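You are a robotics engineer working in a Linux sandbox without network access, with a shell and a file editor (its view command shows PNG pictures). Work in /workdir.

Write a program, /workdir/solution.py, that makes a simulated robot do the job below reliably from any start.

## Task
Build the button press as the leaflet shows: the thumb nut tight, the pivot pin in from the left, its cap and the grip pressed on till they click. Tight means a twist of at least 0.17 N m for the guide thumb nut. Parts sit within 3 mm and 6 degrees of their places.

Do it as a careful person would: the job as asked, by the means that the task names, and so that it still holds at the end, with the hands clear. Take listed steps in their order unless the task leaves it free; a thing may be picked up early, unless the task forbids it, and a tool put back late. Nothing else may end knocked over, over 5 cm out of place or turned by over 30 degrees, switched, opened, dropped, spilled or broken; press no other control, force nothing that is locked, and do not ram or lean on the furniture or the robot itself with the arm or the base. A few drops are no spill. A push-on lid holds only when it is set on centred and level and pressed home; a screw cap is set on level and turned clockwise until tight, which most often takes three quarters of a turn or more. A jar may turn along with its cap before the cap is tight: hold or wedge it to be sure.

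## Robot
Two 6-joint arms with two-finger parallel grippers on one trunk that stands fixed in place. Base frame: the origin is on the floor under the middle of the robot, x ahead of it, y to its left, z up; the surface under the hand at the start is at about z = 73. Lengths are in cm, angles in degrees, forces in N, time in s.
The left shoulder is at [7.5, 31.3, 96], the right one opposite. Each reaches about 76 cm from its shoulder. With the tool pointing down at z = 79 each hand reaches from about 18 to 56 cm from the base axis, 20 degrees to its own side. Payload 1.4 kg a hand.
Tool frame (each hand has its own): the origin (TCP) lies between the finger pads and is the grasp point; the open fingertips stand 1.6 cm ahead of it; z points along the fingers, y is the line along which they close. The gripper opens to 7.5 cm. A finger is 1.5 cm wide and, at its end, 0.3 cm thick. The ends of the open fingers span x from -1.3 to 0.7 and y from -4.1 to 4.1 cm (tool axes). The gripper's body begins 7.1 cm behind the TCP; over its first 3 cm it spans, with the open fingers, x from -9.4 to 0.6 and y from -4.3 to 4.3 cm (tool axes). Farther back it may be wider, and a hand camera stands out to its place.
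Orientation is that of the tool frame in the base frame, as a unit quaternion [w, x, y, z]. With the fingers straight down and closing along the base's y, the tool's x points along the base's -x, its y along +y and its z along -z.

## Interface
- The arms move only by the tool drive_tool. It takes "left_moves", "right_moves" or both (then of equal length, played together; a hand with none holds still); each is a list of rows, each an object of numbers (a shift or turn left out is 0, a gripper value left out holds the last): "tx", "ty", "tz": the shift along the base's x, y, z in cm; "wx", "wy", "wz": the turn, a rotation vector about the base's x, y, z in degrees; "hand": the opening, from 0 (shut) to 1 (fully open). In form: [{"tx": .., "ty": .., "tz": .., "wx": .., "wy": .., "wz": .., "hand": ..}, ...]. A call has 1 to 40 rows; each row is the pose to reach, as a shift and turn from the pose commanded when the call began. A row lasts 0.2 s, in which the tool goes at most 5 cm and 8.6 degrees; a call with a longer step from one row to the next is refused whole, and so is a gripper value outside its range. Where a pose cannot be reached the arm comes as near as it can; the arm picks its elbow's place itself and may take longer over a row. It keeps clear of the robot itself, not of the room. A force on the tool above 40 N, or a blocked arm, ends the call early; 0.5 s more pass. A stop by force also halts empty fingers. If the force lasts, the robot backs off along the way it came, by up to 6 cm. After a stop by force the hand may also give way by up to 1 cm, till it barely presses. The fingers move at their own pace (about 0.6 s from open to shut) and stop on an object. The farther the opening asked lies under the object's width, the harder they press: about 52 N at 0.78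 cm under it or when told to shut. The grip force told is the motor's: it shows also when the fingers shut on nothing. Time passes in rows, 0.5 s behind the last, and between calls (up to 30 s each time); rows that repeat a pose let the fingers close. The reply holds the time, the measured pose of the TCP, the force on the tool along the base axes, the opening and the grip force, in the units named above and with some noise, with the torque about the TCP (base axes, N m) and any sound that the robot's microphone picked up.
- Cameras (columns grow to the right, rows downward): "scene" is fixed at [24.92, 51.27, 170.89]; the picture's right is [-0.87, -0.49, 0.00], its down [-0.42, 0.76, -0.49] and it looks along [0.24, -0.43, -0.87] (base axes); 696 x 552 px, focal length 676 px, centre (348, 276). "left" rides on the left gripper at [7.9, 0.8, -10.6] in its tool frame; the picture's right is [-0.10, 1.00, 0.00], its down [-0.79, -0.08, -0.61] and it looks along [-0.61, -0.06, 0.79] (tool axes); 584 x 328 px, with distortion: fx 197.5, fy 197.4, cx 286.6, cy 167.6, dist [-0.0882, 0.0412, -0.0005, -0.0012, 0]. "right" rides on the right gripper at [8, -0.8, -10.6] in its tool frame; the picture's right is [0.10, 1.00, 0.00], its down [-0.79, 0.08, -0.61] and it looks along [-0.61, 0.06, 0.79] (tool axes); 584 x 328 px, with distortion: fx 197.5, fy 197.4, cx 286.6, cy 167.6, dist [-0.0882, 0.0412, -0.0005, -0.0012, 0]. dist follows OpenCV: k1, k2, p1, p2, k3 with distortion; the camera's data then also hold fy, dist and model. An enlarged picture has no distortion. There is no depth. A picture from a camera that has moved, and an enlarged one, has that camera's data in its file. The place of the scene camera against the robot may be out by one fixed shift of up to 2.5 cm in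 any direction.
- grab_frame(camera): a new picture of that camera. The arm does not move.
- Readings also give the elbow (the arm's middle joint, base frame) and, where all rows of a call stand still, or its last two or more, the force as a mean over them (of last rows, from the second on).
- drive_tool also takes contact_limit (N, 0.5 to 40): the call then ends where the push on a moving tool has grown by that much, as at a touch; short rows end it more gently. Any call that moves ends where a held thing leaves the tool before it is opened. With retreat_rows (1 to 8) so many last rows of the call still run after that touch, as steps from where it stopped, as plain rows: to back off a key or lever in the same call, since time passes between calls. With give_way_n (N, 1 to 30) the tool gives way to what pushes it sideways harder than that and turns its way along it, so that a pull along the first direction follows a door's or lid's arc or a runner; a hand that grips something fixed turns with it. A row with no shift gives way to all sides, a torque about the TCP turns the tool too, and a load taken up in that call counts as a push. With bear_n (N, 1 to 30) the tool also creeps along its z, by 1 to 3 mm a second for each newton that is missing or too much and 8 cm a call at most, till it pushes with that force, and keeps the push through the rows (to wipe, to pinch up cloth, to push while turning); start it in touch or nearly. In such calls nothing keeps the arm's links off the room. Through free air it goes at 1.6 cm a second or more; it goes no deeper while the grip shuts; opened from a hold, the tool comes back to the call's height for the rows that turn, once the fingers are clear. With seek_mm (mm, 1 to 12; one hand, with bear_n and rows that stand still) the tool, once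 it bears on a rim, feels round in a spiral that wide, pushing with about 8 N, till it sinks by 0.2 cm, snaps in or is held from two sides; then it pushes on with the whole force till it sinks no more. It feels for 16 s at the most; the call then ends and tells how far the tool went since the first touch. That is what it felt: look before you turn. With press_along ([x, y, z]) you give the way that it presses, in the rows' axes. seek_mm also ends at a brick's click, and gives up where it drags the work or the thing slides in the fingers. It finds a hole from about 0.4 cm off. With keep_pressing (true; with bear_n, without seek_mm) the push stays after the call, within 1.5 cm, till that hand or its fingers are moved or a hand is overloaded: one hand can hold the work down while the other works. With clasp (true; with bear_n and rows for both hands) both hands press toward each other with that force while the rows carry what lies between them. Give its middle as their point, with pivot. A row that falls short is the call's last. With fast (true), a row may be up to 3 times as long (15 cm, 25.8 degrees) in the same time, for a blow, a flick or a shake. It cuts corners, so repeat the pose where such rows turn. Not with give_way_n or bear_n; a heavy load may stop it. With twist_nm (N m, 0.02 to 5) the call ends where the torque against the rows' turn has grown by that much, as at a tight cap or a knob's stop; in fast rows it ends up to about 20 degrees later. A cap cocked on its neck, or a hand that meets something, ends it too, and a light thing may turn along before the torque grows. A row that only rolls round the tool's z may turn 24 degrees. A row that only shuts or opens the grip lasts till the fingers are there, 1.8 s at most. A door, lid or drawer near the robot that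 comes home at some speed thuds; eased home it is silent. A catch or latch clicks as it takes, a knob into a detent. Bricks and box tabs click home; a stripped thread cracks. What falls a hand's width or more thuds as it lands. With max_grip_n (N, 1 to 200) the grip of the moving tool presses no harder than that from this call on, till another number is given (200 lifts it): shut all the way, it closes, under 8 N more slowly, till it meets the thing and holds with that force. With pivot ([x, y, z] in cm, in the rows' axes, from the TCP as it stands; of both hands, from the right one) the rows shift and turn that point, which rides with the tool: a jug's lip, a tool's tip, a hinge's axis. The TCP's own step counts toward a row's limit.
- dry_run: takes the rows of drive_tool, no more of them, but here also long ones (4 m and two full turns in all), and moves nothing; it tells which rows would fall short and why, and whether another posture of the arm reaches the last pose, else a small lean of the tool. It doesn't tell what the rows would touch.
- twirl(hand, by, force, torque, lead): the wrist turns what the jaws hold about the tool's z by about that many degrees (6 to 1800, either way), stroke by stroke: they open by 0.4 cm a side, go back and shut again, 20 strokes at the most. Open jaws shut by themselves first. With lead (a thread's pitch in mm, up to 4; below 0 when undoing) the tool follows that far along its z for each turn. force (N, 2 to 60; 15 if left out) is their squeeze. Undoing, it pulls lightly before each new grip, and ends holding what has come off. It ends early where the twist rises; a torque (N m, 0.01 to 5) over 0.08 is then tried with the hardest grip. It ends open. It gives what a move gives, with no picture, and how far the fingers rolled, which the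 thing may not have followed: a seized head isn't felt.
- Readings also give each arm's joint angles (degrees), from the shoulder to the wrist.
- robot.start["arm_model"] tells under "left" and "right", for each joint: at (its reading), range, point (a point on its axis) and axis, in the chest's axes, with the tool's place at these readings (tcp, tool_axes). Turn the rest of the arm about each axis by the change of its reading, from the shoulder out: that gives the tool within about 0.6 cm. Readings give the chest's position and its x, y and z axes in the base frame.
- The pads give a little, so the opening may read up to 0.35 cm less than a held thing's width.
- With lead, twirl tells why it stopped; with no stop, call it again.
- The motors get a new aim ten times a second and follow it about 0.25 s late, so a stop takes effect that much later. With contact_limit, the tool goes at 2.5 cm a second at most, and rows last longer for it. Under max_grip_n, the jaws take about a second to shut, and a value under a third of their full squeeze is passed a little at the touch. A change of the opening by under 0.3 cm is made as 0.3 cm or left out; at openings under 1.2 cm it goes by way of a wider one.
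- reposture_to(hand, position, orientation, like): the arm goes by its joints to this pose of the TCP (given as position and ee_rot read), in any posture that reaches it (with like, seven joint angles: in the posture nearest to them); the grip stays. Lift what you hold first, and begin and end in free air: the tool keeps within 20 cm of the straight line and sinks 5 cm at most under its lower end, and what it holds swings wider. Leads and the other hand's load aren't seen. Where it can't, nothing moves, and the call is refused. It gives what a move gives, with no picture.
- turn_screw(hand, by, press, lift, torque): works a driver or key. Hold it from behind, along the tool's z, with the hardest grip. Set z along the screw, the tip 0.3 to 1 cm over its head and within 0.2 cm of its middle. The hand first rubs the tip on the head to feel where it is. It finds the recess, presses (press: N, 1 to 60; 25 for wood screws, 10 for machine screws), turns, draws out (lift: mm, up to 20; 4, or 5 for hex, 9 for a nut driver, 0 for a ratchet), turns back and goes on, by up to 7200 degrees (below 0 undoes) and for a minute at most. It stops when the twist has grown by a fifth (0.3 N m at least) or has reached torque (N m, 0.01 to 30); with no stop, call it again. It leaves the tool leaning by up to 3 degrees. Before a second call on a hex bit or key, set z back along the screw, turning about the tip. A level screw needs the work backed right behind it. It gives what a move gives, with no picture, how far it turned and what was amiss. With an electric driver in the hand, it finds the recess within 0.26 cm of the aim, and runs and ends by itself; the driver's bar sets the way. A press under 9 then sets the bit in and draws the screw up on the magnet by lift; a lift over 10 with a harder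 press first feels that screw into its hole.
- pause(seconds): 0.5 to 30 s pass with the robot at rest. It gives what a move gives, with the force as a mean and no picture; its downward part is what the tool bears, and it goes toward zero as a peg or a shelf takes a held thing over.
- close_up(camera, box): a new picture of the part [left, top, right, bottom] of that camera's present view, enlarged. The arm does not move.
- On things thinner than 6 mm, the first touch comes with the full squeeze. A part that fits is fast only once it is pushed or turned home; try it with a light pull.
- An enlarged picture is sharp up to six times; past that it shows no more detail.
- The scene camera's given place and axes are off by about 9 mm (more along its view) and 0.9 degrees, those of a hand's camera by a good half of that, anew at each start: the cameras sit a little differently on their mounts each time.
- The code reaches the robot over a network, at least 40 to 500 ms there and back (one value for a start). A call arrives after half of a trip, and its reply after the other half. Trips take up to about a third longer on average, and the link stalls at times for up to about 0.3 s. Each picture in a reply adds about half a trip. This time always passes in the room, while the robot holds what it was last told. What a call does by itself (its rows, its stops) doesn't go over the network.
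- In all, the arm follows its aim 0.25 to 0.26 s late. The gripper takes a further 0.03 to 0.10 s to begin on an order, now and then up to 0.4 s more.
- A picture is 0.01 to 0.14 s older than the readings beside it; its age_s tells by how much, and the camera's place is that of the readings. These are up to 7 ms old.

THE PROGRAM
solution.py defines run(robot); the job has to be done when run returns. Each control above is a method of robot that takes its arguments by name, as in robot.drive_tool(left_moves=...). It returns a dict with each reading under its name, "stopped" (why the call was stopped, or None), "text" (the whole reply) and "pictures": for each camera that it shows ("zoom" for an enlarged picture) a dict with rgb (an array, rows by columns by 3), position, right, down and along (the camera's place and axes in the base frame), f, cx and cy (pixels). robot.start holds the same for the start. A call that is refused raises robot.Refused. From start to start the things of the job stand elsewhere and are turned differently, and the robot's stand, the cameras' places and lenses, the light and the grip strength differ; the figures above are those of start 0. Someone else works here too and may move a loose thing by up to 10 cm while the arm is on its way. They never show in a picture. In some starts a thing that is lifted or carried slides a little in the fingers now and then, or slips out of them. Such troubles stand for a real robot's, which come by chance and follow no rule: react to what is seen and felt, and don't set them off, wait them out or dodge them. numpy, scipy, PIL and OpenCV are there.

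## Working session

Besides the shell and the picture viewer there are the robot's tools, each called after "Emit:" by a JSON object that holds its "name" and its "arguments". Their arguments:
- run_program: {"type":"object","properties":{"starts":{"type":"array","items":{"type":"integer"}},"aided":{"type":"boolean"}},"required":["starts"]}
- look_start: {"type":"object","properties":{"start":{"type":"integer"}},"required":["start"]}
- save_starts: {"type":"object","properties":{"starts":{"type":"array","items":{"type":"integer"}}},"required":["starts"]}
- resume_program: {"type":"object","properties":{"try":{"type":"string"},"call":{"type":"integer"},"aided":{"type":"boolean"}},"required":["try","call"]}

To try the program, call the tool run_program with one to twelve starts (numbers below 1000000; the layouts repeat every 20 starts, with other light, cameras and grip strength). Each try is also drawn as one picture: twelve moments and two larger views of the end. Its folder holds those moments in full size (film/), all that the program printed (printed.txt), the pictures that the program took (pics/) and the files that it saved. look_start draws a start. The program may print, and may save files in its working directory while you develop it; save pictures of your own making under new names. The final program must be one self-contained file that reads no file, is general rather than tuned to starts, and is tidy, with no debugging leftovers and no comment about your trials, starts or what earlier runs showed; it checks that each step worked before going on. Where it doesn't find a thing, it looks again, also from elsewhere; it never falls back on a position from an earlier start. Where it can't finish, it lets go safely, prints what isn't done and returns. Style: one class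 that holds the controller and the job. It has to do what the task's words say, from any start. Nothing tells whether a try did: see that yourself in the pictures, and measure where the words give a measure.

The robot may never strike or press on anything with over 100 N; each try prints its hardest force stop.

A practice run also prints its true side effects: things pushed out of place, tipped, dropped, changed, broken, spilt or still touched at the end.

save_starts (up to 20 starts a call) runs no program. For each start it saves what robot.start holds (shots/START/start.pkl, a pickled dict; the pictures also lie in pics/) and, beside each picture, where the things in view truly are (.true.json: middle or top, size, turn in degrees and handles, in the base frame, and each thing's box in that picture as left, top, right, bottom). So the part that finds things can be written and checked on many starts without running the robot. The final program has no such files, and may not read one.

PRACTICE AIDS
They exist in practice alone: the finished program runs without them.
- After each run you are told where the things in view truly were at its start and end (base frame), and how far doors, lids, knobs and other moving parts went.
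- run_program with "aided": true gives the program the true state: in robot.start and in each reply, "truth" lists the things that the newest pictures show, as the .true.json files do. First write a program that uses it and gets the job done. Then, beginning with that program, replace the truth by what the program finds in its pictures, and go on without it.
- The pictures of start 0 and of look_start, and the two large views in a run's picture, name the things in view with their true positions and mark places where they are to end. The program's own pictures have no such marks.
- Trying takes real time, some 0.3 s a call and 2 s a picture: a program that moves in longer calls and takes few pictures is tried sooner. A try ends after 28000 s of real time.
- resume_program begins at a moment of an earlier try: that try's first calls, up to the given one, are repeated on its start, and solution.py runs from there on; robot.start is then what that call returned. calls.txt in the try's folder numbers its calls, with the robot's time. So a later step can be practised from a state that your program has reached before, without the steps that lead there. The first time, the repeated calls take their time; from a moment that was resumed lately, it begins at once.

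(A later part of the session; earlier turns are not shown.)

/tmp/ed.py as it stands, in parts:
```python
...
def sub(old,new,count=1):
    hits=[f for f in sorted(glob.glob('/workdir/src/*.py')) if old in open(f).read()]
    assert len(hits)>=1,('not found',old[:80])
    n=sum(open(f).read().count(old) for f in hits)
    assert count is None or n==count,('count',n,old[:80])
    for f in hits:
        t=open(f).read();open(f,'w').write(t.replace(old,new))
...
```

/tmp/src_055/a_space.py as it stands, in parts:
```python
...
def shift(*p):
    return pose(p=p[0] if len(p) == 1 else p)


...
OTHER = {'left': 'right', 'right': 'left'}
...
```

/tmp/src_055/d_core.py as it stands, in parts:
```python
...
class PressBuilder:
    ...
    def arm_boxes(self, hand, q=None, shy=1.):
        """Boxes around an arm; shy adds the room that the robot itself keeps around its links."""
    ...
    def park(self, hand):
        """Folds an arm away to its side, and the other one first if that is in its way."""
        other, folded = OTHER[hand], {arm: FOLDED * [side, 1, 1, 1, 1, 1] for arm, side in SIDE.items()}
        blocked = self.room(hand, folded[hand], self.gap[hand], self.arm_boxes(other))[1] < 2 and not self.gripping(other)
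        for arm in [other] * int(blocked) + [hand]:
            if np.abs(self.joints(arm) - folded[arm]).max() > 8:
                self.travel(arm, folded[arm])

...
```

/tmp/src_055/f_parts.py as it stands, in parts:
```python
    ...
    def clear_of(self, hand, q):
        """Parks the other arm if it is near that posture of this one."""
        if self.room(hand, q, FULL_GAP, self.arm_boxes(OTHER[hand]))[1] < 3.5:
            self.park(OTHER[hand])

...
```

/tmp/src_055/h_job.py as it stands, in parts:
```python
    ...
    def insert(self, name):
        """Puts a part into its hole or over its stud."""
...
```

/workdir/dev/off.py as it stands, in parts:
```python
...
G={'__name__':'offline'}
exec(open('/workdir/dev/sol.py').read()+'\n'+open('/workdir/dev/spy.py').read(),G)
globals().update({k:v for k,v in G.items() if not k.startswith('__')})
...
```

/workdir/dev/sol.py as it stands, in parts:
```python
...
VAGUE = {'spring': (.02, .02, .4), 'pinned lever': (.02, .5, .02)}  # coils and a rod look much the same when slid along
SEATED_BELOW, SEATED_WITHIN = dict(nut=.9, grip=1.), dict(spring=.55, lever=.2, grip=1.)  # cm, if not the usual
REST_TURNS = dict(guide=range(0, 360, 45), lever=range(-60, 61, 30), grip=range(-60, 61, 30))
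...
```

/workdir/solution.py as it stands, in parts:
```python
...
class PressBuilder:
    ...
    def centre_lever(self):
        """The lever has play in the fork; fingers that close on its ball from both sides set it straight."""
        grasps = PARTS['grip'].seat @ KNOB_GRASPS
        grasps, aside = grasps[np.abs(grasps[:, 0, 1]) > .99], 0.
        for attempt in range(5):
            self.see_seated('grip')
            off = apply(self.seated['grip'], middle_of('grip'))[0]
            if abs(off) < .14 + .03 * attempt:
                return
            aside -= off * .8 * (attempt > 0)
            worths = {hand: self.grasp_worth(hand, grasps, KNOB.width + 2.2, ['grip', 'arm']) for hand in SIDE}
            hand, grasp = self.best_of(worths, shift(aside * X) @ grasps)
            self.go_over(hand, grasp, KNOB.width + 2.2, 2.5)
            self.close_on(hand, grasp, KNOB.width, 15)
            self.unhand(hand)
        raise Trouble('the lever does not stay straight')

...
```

```bash
cd /workdir; cat > /tmp/e1.py <<'EOF'
import sys
sys.path.insert(0,'/workdir/dev')
from ed import *
sub("dict(nut=.9, grip=1.), dict(spring","dict(nut=.9, cap=.42, grip=1.), dict(spring")
sub("self.arm_boxes(OTHER[hand]))[1] < 3.5:\n            self.park(OTHER[hand])","self.arm_boxes(OTHER[hand]))[1] < 8:\n            self.park(OTHER[hand])")
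EOF
python /tmp/e1.py; grep -n "clear_of" src/*.py; sed -n 240,322p src/f_parts.py; cat dev/full.py; cat src/g_haul.py
```

```text
src/e_find.py:21:                self.clear_of(hand, q)
src/e_find.py:277:        self.clear_of(hand, q)
src/f_parts.py:175:    def clear_of(self, hand, q):
src/f_parts.py:185:        self.clear_of(hand, q)
src/f_parts.py:223:        self.clear_of(hand, q)
src/f_parts.py:330:            self.clear_of(hand, q)
src/f_parts.py:544:            self.clear_of(hand, q)
src/g_haul.py:82:        self.clear_of(hand, q)
        places = self.spots(name, SAFE_RESTS[name], keep_off)[0]
        near = self.place_of(name) if place is None else place
        safest = np.abs(places[:, 2, 2] - SAFE_RESTS[name][0][2, 2]) < .1
        places = places[np.argsort(np.linalg.norm(places[:, :3, 3] - near[:3, 3], axis=1) - 25 * safest)][:300]
        fits = (self.fitting(hand, T, False) for T in ([] if place is None else [place]) + list(places))
        place = next((T for T in fits if T is not None), None)
        if place is None:
            return self.lay_down(hand)
        self.put_on_table(hand, place)

    def put_on_table(self, hand, place):
        name = self.held[hand][0]
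        self.carry(hand, shift(0, 0, 1.5) @ place)
        self.see_held(hand)
        tools = shift(np.outer([1.1, .7, .4, .1, -.1, -.3, -.3, -.3], Z)) @ place @ inverse(self.in_hand(hand))
        self.push(hand, tools, (0, 0, 0), np.outer([0, 0, 0, .5, 1, 1.5, 2, 2], -Z))
        self.loose[name] = levelled(place, self.let_go(hand))
        self.faint.discard(name)
        self.slide(hand, self.tool(hand) @ shift(0, 0, -3), .8)

    def leaning_places(self, hand, name, grasp):
        """Where a hand can lean a part on the table so that it settles as nearly as may be the way it was laid out.

        Returns the degrees that will still be missing, and the place."""
        leans = np.array(list(product(range(-60, 61, 15), range(-40, 51, 10))))
        turns = turn(0, leans[:, 0]) @ tool_axes(0, leans[:, 1]) @ grasp[:3, :3].T
        ups = settled(name, turns[:, 2])
        missing = angle(np.abs(ups) if name == 'lever' else ups, SAFE_RESTS[name][0][2, :3])
        width = width_of(name, grasp)
        points = np.r_[corners_of(PARTS[name].boxes), apply(grasp, hand_balls(hand, width)[:8, :3])]
        for i in np.argsort(missing + angle(turns[:, 2], ups) / 2 + np.linalg.norm(leans, axis=1) / 4)[:25]:
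            rest = pose(turns[i], -(points @ turns[i, 2]).min() * Z)
            places, free = self.spots(name, pose(turn(2, [0, 180])) @ rest)
            q, spare = self.reach(hand, places @ grasp)
            worth = np.minimum(spare, 15) + 2 * free - nearest(places[:, :3, 3], [HANDY * [1, SIDE[hand], 1]]) / 2 - 99 * (spare < 4)
            for j in np.argsort(-worth)[:min(20, (spare > 4).sum())]:
                if self.room(hand, q[j], width, self.obstacles(hand, [name, 'arm']))[0] > -1:
                    return missing[i], places[j]
        return np.inf, None

    def lay_down(self, hand):
        """Lets the held part settle on a free place from an attitude in which it will not stay."""
        name = self.held[hand][0]
        place = self.leaning_places(hand, name, inverse(self.in_hand(hand)))[1]
        if place is None:
            raise Trouble(f'there is no place to set the {name} down')
        self.put_on_table(hand, place)
        self.forget(name)

    def tumble(self, name):
        """Takes a flat part that lies the wrong way up, and leans it over so far that it settles a better way."""
        legs = []
        for hand, _, skew, cost, grasps in self.makeshifts(name):
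            kinds = np.flatnonzero(cost < cost.min() + 2)
            for kind in {cost.argmin(), *(kinds[(self.loose[name] @ grasps[kinds])[:, 2, 0].argsort()[[0, -1]]])}:
                missing, place = self.leaning_places(hand, name, grasps[kind])
                legs.append(Leg(cost[kind] + missing / 20, hand, grasps[kind], skew, place))
        best = min(legs, key=lambda leg: leg.cost, default=NO_LEG)
        if not np.isfinite(best.cost):
            self.shove(name)
            raise Trouble(f'there was no way to turn the {name} over')
        if self.take(best.hand, name, best.grasp, best.skew):
            self.lay_down(best.hand)

    def shoving(self, hand, name, way):
        """The worth of pushing a loose part that way where it is held, the hand, and its poses: over the start, at it, at the end."""
        part, T, boxes = PARTS[name], self.loose[name], self.obstacles(hand, [name, 'arm'])
        path = apply(T, part.hold + .7 * Z) + np.arange(0, 13, 1.5)[:, None] * way
        free = np.minimum(distance(path, boxes[1:]), path[:, 0] - TABLE_FRONT)
        tips = np.r_[path[:1] + 3 * Z, path] - way * (part.width / 2 + 1.2)
        if T[2, 2] < -.9 and part.height > 5:  # it stands on its head, and is tipped over
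            tips[:, 2] += part.height - 2
        turns = tool_axes(*np.meshgrid(np.arange(0, 360, 30), [0, 20, 40], [-20, 0, 20])).reshape(-1, 3, 3)
        tools = pose(turns, tips[:, None]) @ shift(-FINGERTIP)
        q, spare = self.reach(hand, tools)
        share = np.minimum(self.room(hand, q, 0, boxes)[0], (spare - 5) / 4)
        share[1] = np.minimum(share[1], self.room(hand, q[1], 0, boxes_at(T, part.boxes))[0])
        share[1:][free < min(free[0], part.width / 2) / 3] = -1
        share = np.minimum.accumulate(np.minimum(share, 1))[1:]
        ease = np.minimum(free, 6) / 2 - np.abs(np.linalg.norm((path - arm_base(hand))[:, :2], axis=1) - 36) / 3
        worth = np.where((share > -.5) & (ease > ease[0] - .3)[:, None], ease[:, None] + 1.5 * share, -np.inf)[2:]
        length, best = np.unravel_index(worth.argmax(), worth.shape)
        return worth.max(), hand, tools[[0, 1, 3 + length], best]
def run(robot):
    cv2.setNumThreads(1);s=Spy(robot);guarded(s,s.build)

    # ------------------------------------------------------------ hauling the frame to where both hands can work on it

    def in_the_way(self, frames, name):
        """How near a loose part comes to the base of the frame at each of its poses."""
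        corners = corners_of(boxes_at(self.loose[name], PARTS[name].boxes))
        corners[:, 2] = self.level() + 2
        return distance(apply(inverse(frames), np.unique(corners.round(1), axis=0)), [box_of(*WOOD[:2], (-9, 20))]).min(-1)

    def haul_way(self):
        """Stances on the frame's way home: clear of what must stay, and past as few loose parts as may be."""
        start = stance_of(self.frame())
        staying = [*self.fixtures, *boxes_at(self.loose['block'], PARTS['block'].boxes), box_of((0, TABLE_FRONT), (-99, 99), (0, 99))]
        parts = [name for name in self.loose if name != 'block']

        def costs(ways):
            stances = np.concatenate([np.linspace(ways[:, i], ways[:, i + 1], 8, axis=1) for i in range(3)], 1)
            frames = frame_at(stances, self.level())
            tight = np.maximum(3 - distance(apply(frames, BASE_RIM), staying, 3.).min(-1), 0)
            swept = sum(np.clip(4 - self.in_the_way(frames, name).min(1), 0, 1.5) for name in parts)
            far = np.maximum(np.hypot(stances[..., 0] - 6, 30 - np.abs(stances[..., 1])) - 52, 0).mean(1)
            off = np.c_[ways[:, -1, :2] - HOME[:2], wrap(ways[:, -1, 2] - HOME[2])] / HOME_SPREAD
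            length = np.linalg.norm(np.diff(ways, axis=1) * STANCE_CM, axis=2).sum(1)
            return (tight ** 3).mean(1) * 3 + tight.max(1) + swept + far / 3 + 2 * (off ** 4).sum(1) + (off ** 2).sum(1) + length / 8

        swing, found = wrap(HOME[2] - start[2]), []
        for degrees in [swing, swing, swing - 360 * np.sign(swing) * (abs(swing) > 140)]:
            way = np.linspace(start, [*HOME[:2], start[2] + degrees], 4)
            for width in (8, 6, 5, 4, 3, 2, 2, 1, 1):
                ways = way + self.random.normal(size=(150, 4, 3)) * width / STANCE_CM * [[0], [1], [1], [.4]] * self.random.random((150, 4, 1))
                ways[0] = way
                cost = costs(ways)
                way = ways[cost.argmin()]
            found.append((cost.min(), way))
        way = min(found, key=lambda entry: entry[0])[1]
        marks = np.r_[0, np.cumsum(np.linalg.norm(np.diff(way, axis=0) * STANCE_CM, axis=1) + 1e-9)]
        return np.array([np.interp(np.linspace(0, marks[-1], 2 + int(marks[-1])), marks, column) for column in way.T]).T

    def haul_loads(self, hand, frames, grasp):
        """For each step from one pose of the frame to the next: the easiest wrench on it, and its share of what the hand bears."""
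        feet = apply(frames, FEET)
        wrenches, efforts = [], []
        for before, T, at, to in zip(frames, frames @ grasp, feet, feet[1:]):
            q = joints_for(hand, T)[0]
            forces = np.r_[[-Z], Z - FRICTION * unit(to - at)]
            arms = np.r_[[apply(before, FRAME_MIDDLE + .8 * Y)], at] - T[:3, 3]
            choices = -FOOT_LOADS @ np.c_[forces, np.cross(arms, forces) / 100]
            J = jacobian(hand, q, (0, 0, 0))
            leads = np.degrees(choices @ np.r_[np.degrees(J[:3]) / 100, J[3:]] / STIFFNESS)
            shares = np.c_[leads / MOST_LEAD, choices[:, 3:] @ T[:3, :3] / GRASP_BEARS]
            effort = (shares ** 6).sum(1) ** (1 / 6) + (self.spare_angle(hand, q + leads) < 0)
            wrenches.append(choices[effort.argmin()])
            efforts.append(effort.min())
        return np.array(wrenches), np.array(efforts)

    def haul_grasp(self, way):
        """The hand and the grasp on the frame that take it farthest along a way with ease, and how many stances that is."""
        frames, plans = frame_at(way[:41], self.level()), []
        for hand in SIDE:
            q, spare = self.reach(hand, frames[:, None] @ HAUL_GRASPS)
            q_back, spare_back = self.reach(hand, frames[0] @ HAUL_GRASPS @ shift(0, 0, -4))
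            able = np.logical_and.accumulate((spare > 3) & (np.abs(q[..., 4]) < 65) & (spare_back > 2))
            others = self.obstacles(hand, ['arm', 'frame'])
            for i in np.flatnonzero(able[1]):
                if self.room(hand, np.array([q[0, i], q_back[i]]), 7., boxes_at(frames[0], FRAME_BOXES))[0].min() > .3:
                    count = np.logical_and.accumulate(able[:, i] & (self.room(hand, q[:, i], 7., others)[1] > 1)).sum()
                    if count > 1:
                        efforts = np.repeat(self.haul_loads(hand, frames[:count:2] if count > 2 else frames[:2], HAUL_GRASPS[i])[1], 2)
                        steps = np.arange(1, count)
                        worst = np.maximum.accumulate(np.resize(np.r_[efforts, efforts[-1]], count - 1))
                        cost = worst + 1.5 * np.maximum(worst - .85, 0) + 2.5 * (1 / steps - 1 / len(way)) + self.random.random() / 20
                        plans.append((cost.min(), hand, HAUL_GRASPS[i], steps[cost.argmin()] + 1))
        if not plans:
            raise Trouble('no hand reaches the frame')
        return min(plans, key=lambda plan: plan[0])[1:]

    def haul(self, way):
        """Takes the frame by its top, bears part of its weight and slides it some way."""
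        hand, grasp, count = self.haul_grasp(way)
        before = self.frame()
        q = self.reach(hand, before @ grasp @ shift(0, 0, -4))[0]
        self.clear_of(hand, q)
        self.travel(hand, q, 7.)
        if not self.look_at_frame(hand, apply(before, (0, 3, 17)), 11, 1.) or np.abs(between(before, self.frame())).max() > 2.5:
            return
        self.slide(hand, self.frame() @ grasp, 1.)
        self.settle(hand, self.frame() @ grasp, within=.2)
        self.set_gap(hand, 0, max_grip_n=200)
        if abs(self.gap[hand] - 3.75) < .5:
            self.drag(hand, way[:count] + np.outer(.7 ** np.arange(count), stance_gap(way[0], stance_of(self.frame()))))
        self.follow(hand, self.joints(hand)[None], free=False)
        self.set_gap(hand, FULL_GAP)
        self.slide(hand, self.tool(hand) @ shift(0, 0, -3), 1., free=False)

    def drag(self, hand, way):
        """Slides the held frame through stances, aiming farther ahead where it lags."""
        grasp, level = inverse(self.frame()) @ self.tool(hand), self.level()
        wrenches = self.haul_loads(hand, frame_at(way, level), grasp)[0]
        rows = [(0, wrenches[0] * share) for share in (.3, .6, .85)] + list(enumerate(wrenches, 1))
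        rows += rows[-1:] * 5
        ahead, here = np.zeros(3), way[0]
        for first in range(0, len(rows), 7):
            steps, loads = map(np.array, zip(*rows[first:first + 7]))
            done = self.push(hand, frame_at(way[steps] + ahead, level) @ grasp, (0, 0, 0), loads[:, :3], loads[:, 3:])
            T = self.tool(hand)
            R = turn(2, heading(T[:3, 1]) - heading(grasp[:3, 1]))
            here = stance_of(pose(R, T[:3, 3] - R @ grasp[:3, 3]))
            behind = stance_gap(here, way[steps[-1]])
            if not done or np.linalg.norm(behind * STANCE_CM) > 4.5 or self.gap[hand] < 3:
                break
            ahead += .6 * behind
        if done:
            self.push(hand, self.tool(hand), (0, 0, 0), np.outer([.6, .3, 0], loads[-1, :3]), np.outer([.6, .3, 0], loads[-1, 3:]))
        self.unsettle_frame(1.5, 5, frame_at(here, level))

    def clear_away(self, name, keep_off):
        """Sets a loose part down at a free place where it is easy to take."""
        _, hand, grasp, skew, place = self.plan(name, 0, keep_off)
        if self.take(hand, name, grasp, skew):
            self.set_down(hand, place, keep_off)

    def bring_home(self):
        """Brings the frame to where both hands can work on it, and first clears its way."""
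        way = None
        for _ in range(25):
            here = stance_of(self.frame())
            if (np.abs(stance_gap(here, HOME)) < .8 * HOME_SPREAD).all():
                return
            if way is None or np.linalg.norm(stance_gap(here, way) * STANCE_CM, axis=1).min() > 3.5:
                way = self.haul_way()
            way = way[np.linalg.norm(stance_gap(here, way) * STANCE_CM, axis=1).argmin():]
            if len(way) < 3:
                return
            frames = frame_at(way, self.level())
            hindering = [name for name in self.loose if name != 'block' and self.hinders(frames, name)]
            try:
                if hindering:
                    self.clear_away(hindering[0], [box for T in frames[::-2] for box in boxes_at(T, FRAME_BOXES[:1])])
                else:
                    self.haul(way)
            except Trouble as trouble:
                self.recover(trouble)
            self.survey()
        raise Trouble('the frame could not be brought within reach')

    def hinders(self, frames, name):
        near = self.in_the_way(frames, name)
        return near.min() < min(2.5, near[0] - .3) or near[-1] < 2.5
```

```bash
cd /workdir; cat > /tmp/e1.py <<'EOF'
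import sys
sys.path.insert(0,'/workdir/dev')
from ed import *
sub("self.arm_boxes(OTHER[hand]))[1] < 8:","self.arm_boxes(OTHER[hand]))[1] < 6:")
sub("""shift(aside * X) @ grasps)
""","""shift(aside * X) @ grasps)
            self.park(OTHER[hand])
""")
EOF
python /tmp/e1.py; python build.py dev/full.py; python -c "import ast;ast.parse(open('solution.py').read())"; cat src/a_space.py
```

```text
"""Builds the button press of the leaflet with two arms. Lengths in cm, angles in degrees, forces in N."""
from collections import namedtuple
from contextlib import suppress
from itertools import product

import cv2
import numpy as np
from scipy.ndimage import grey_opening, minimum_filter1d
from scipy.spatial import ConvexHull
from scipy.spatial.transform import Rotation

# ---------------------------------------------------------------- poses

X, Y, Z = np.eye(3)


def unit(v):
    v = np.asarray(v, float)
    return v / np.maximum(np.linalg.norm(v, axis=-1, keepdims=True), 1e-12)


def turn(axis, degrees):
    """Rotation matrices about the axis of that number."""
    a = np.radians(np.asarray(degrees, float))
    i, j = (axis + 1) % 3, (axis + 2) % 3
    R = np.zeros(a.shape + (3, 3))
    R[..., axis, axis] = 1
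    R[..., i, i] = R[..., j, j] = np.cos(a)
    R[..., j, i] = np.sin(a)
    R[..., i, j] = -np.sin(a)
    return R


def pose(R=np.eye(3), p=(0, 0, 0)):
    R, p = np.asarray(R, float), np.asarray(p, float)
    T = np.zeros(np.broadcast_shapes(R.shape[:-2], p.shape[:-1]) + (4, 4))
    T[..., :3, :3], T[..., :3, 3], T[..., 3, 3] = R, p, 1
    return T


def shift(*p):
    return pose(p=p[0] if len(p) == 1 else p)


def inverse(T):
    R = np.swapaxes(T[..., :3, :3], -1, -2)
    return pose(R, -(R @ T[..., :3, 3:])[..., 0])


def apply(T, points):
    """Points carried by a pose; many poses give one set of points each."""
    points = np.asarray(points, float)
    return points @ np.swapaxes(T[..., :3, :3], -1, -2) + (T[..., :3, 3] if points.ndim == 1 else T[..., None, :3, 3])


def rotvec(R):
    return Rotation.from_matrix(R).as_rotvec(degrees=True)


def rotation(v):
    return Rotation.from_rotvec(v, degrees=True).as_matrix()


def nudge(T, d):
    """The pose moved by a shift and a turn in its own axes."""
    return T @ pose(rotation(d[..., 3:]), d[..., :3])


def between(A, B):
    """The nudge that takes A to B."""
    D = inverse(A) @ B
    return np.concatenate([D[..., :3, 3], rotvec(D[..., :3, :3])], -1)


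def blend(A, B, count):
    """Poses on the straight way from A to B, without A."""
    return nudge(A, np.arange(1, count + 1)[:, None] / count * between(A, B))


def along(z, at=(0, 0, 0)):
    """A pose whose z axis is the given one."""
    z = unit(z)
    x = unit(np.cross(Y if abs(z[1]) < .9 else -Z, z))
    return pose(np.array([x, np.cross(z, x), z]).T, at)


def heading(v):
    return np.degrees(np.arctan2(v[..., 1], v[..., 0]))


def angle(a, b):
    return np.degrees(np.arccos(np.clip((unit(a) * unit(b)).sum(-1), -1, 1)))


def nearest(points, others):
    """Each point's distance to the nearest of the others."""
    return np.linalg.norm(points[:, None] - np.array(others), axis=2).min(1)


def wrap(degrees):
    return (degrees + 180) % 360 - 180


# ---------------------------------------------------------------- the arms

SIDE = {'left': 1, 'right': -1}
OTHER = {'left': 'right', 'right': 'left'}
LOWEST = np.array([-147., -87, 3, -87, -87, -117])
HIGHEST = np.array([147., 117, 174, 87, 87, 117])
STIFFNESS = np.array([80., 80, 80, 10, 10, 10])
UPPER_ARM, FOREARM, FOREARM_OFFSET, ELBOW_BEND, WRIST_LINK = 26.4, 25.224, 6., 13.761, 7.4
WRIST_TO_TOOL = np.array([4.4, 0, 16.63])
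FINGERS_DOWN = np.diag([-1., 1, -1])
FULL_GAP = 7.5
SWEEP = np.array([1, 1, 1, .6, .5, .3])  # how far each joint swings the hand


def arm_base(hand):
    return np.array([6, 30 * SIDE[hand], 96.])


def chain(hand, q):
    """Tool pose, shoulder, elbow, end of the forearm and wrist for joint angles."""
    a = np.radians(q)
    out = np.stack([np.cos(a[..., 0]), np.sin(a[..., 0]), 0 * a[..., 0]], -1)

    def link(pitch):
        return np.sin(pitch)[..., None] * out + np.cos(pitch)[..., None] * Z

    pitch = a[..., 1:4].sum(-1)
    shoulder = arm_base(hand) + 2 * out
    elbow = shoulder + UPPER_ARM * link(a[..., 1])
    cuff = elbow + FOREARM * link(a[..., 1] + a[..., 2] - np.radians(ELBOW_BEND))
    wrist = cuff + WRIST_LINK * link(pitch)
    R = turn(2, q[..., 0]) @ turn(1, np.degrees(pitch) - 180) @ turn(0, q[..., 4]) @ turn(2, q[..., 5]) @ FINGERS_DOWN
    return pose(R, wrist + R @ WRIST_TO_TOOL), shoulder, elbow, cuff, wrist


def forward(hand, q):
    return chain(hand, np.asarray(q, float))[0]


def joints_for(hand, T):
    """Joint angles for tool poses, and the degrees left to the nearest limit (below 0: out of reach)."""
    R = T[..., :3, :3]
    wrist = T[..., :3, 3] - R @ WRIST_TO_TOOL - arm_base(hand)
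    swing = heading(wrist)
    M = turn(2, -swing) @ R @ FINGERS_DOWN
    pitch = np.arctan2(M[..., 0, 2], M[..., 2, 2])
    out = np.hypot(wrist[..., 0], wrist[..., 1]) - 2 + WRIST_LINK * np.sin(pitch)
    up = wrist[..., 2] + WRIST_LINK * np.cos(pitch)
    cos = (out ** 2 + up ** 2 - UPPER_ARM ** 2 - FOREARM ** 2) / (2 * UPPER_ARM * FOREARM)
    bend = np.arccos(np.clip(cos, -1, 1))
    lift = np.degrees(np.arctan2(out, up) - np.arctan2(FOREARM * np.sin(bend), UPPER_ARM + FOREARM * np.cos(bend)))
    elbow = np.degrees(bend) + ELBOW_BEND
    q = np.stack([swing, lift, elbow, np.degrees(pitch) + 180 - lift - elbow,
                  -np.degrees(np.arcsin(np.clip(M[..., 1, 2], -1, 1))),
                  np.degrees(np.arctan2(M[..., 1, 0], M[..., 1, 1]))], -1)
    spare = np.minimum(q - LOWEST, HIGHEST - q).min(-1)
    return q, np.minimum(spare, np.where(cos > 1, -10 - 100 * (cos - 1), (np.degrees(bend) - 18) / 2))


def jacobian(hand, q, point):
    """Motion of a point of the tool (cm, then degrees) for one degree of each joint."""
    T, shoulder, elbow, cuff, wrist = chain(hand, q)
    R = turn(2, q[0])
    axes = np.array([Z, R[:, 1], R[:, 1], R[:, 1], R @ turn(1, q[1:4].sum() - 180)[:, 0], -T[:3, 2]])
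    arms = apply(T, point) - np.array([arm_base(hand), shoulder, elbow, cuff, wrist, wrist])
    return np.r_[np.radians(np.cross(axes, arms)).T, axes.T]


def give(hand, q, point, force, torque=(0, 0, 0)):
    """Degrees by which the joints' aims must lead so that a point of the tool pushes with that force."""
    J = jacobian(hand, q, point)
    return np.degrees((np.degrees(J[:3]).T @ force / 100 + J[3:].T @ torque) / STIFFNESS)


def tool_axes(yaw, tilt, roll=0):
    """Fingers down, tilted forward toward the heading yaw, and rolled about themselves."""
    return turn(2, yaw) @ turn(1, -np.asarray(tilt, float)) @ turn(2, roll) @ FINGERS_DOWN


FINGER = np.array([  # z, lowest x, thickness
    (1.6, -.6, .35), (1.1, -1.05, .42), (.5, -1.6, .52), (-.4, -2.45, .68), (-1.4, -3.4, .85),
    (-2.6, -4.65, 1.45), (-3.9, -6, 2.1), (-5.2, -7.35, 2.7), (-6.5, -8.7, 3.3)])
FINGER_EDGE = .65


def hand_balls(hand, gap):
    """Balls that cover a hand: middle in tool axes, radius, and the spare room that counts as ample."""
    rows = [(x, side * (gap / 2 + y), z, .05 + .06 * (1.6 - z), .1 + .15 * (1.6 - z))
            for z, low, thick in FINGER for x in np.linspace(low, FINGER_EDGE, 2 + int(-low / 1.6))
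            for y in (0, thick) for side in (-1, 1)]
    rows += [(x, y, z, .5, 1.2) for x in np.linspace(-9.4, .6, 5) for y in np.linspace(-4.3, 4.3, 5) for z in (-7.1, -10.1)]
    rows += [(-4.4, 0, z, 4, 1.5) for z in (-12, -15, -18)]
    rows += [(x, .09 * x * SIDE[hand], -12.4, 1, 1) for x in np.linspace(0, 7, 6)]
    return np.array(rows + [(8.7, .8 * SIDE[hand], -11.7, 2.1, 1)])


def arm_balls(hand, q):
    """Middles of the balls that cover the arm's links, from the shoulder out; each has the radius LINK_RADIUS."""
    _, shoulder, elbow, cuff, wrist = chain(hand, q)
    crook = elbow - FOREARM_OFFSET * (turn(2, q[..., 0]) @ turn(1, q[..., 1:3].sum(-1)))[..., 0]
    outward = (turn(2, q[..., 0]) @ turn(1, q[..., 1:4].sum(-1) - 180))[..., 0]
    return np.stack([shoulder + (elbow - shoulder) * f for f in np.linspace(0, 1, 6)]
                    + [crook + (cuff - crook) * f for f in np.linspace(0, 1, 6)] + [wrist, wrist + 4.5 * outward], -2)


LINK_RADIUS = 4.8

# ---------------------------------------------------------------- obstacles

Box = namedtuple('Box', 'pose half round')


def box_of(x, y, z, rounding=0.):
    low, high = np.array([x, y, z], float).T
    return Box(shift((low + high) / 2), (high - low) / 2, rounding)


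def post(radius, z, x=0., y=0.):
    return box_of((x - radius, x + radius), (y - radius, y + radius), z, radius)


def bar(a, b, radius):
    return Box(along(b - a, (a + b) / 2), np.array([radius, radius, np.linalg.norm(b - a) / 2 + radius]), radius)


TRUNK = [box_of((-30, 16), (-44, 44), (50, 90.5)), post(3.5, (90, 170), -5), box_of((-18, 10), (-12, 12), (137, 170))]


def boxes_at(T, boxes):
    return [b._replace(pose=T @ b.pose) for b in boxes]


def distance(points, boxes, far=9.):
    """Signed distance of points to the nearest box, up to far."""
    flat = points.reshape(-1, 3).astype(np.float32)
    best = np.full(len(flat), far, np.float32)
    columns = np.ascontiguousarray(flat.T)
    for b in boxes:
        middle, reach = b.pose[:3, 3], np.abs(b.pose[:3, :3]) @ b.half + far
        near = np.flatnonzero((np.abs(columns - np.float32(middle)[:, None]) < reach[:, None]).all(0))
        if len(near):
            local = np.float32(b.pose[:3, :3].T) @ (columns[:, near] - np.float32(middle)[:, None])
            x, y, z = np.abs(local) - np.float32(b.half - [b.round, b.round, 0])[:, None]
            side = np.hypot(np.maximum(x, 0), np.maximum(y, 0)) + np.minimum(np.maximum(x, y), 0) - np.float32(b.round)
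            d = np.hypot(np.maximum(side, 0), np.maximum(z, 0)) + np.minimum(np.maximum(side, z), 0)
            best[near] = np.minimum(best[near], d)
    return best.reshape(points.shape[:-1])
```

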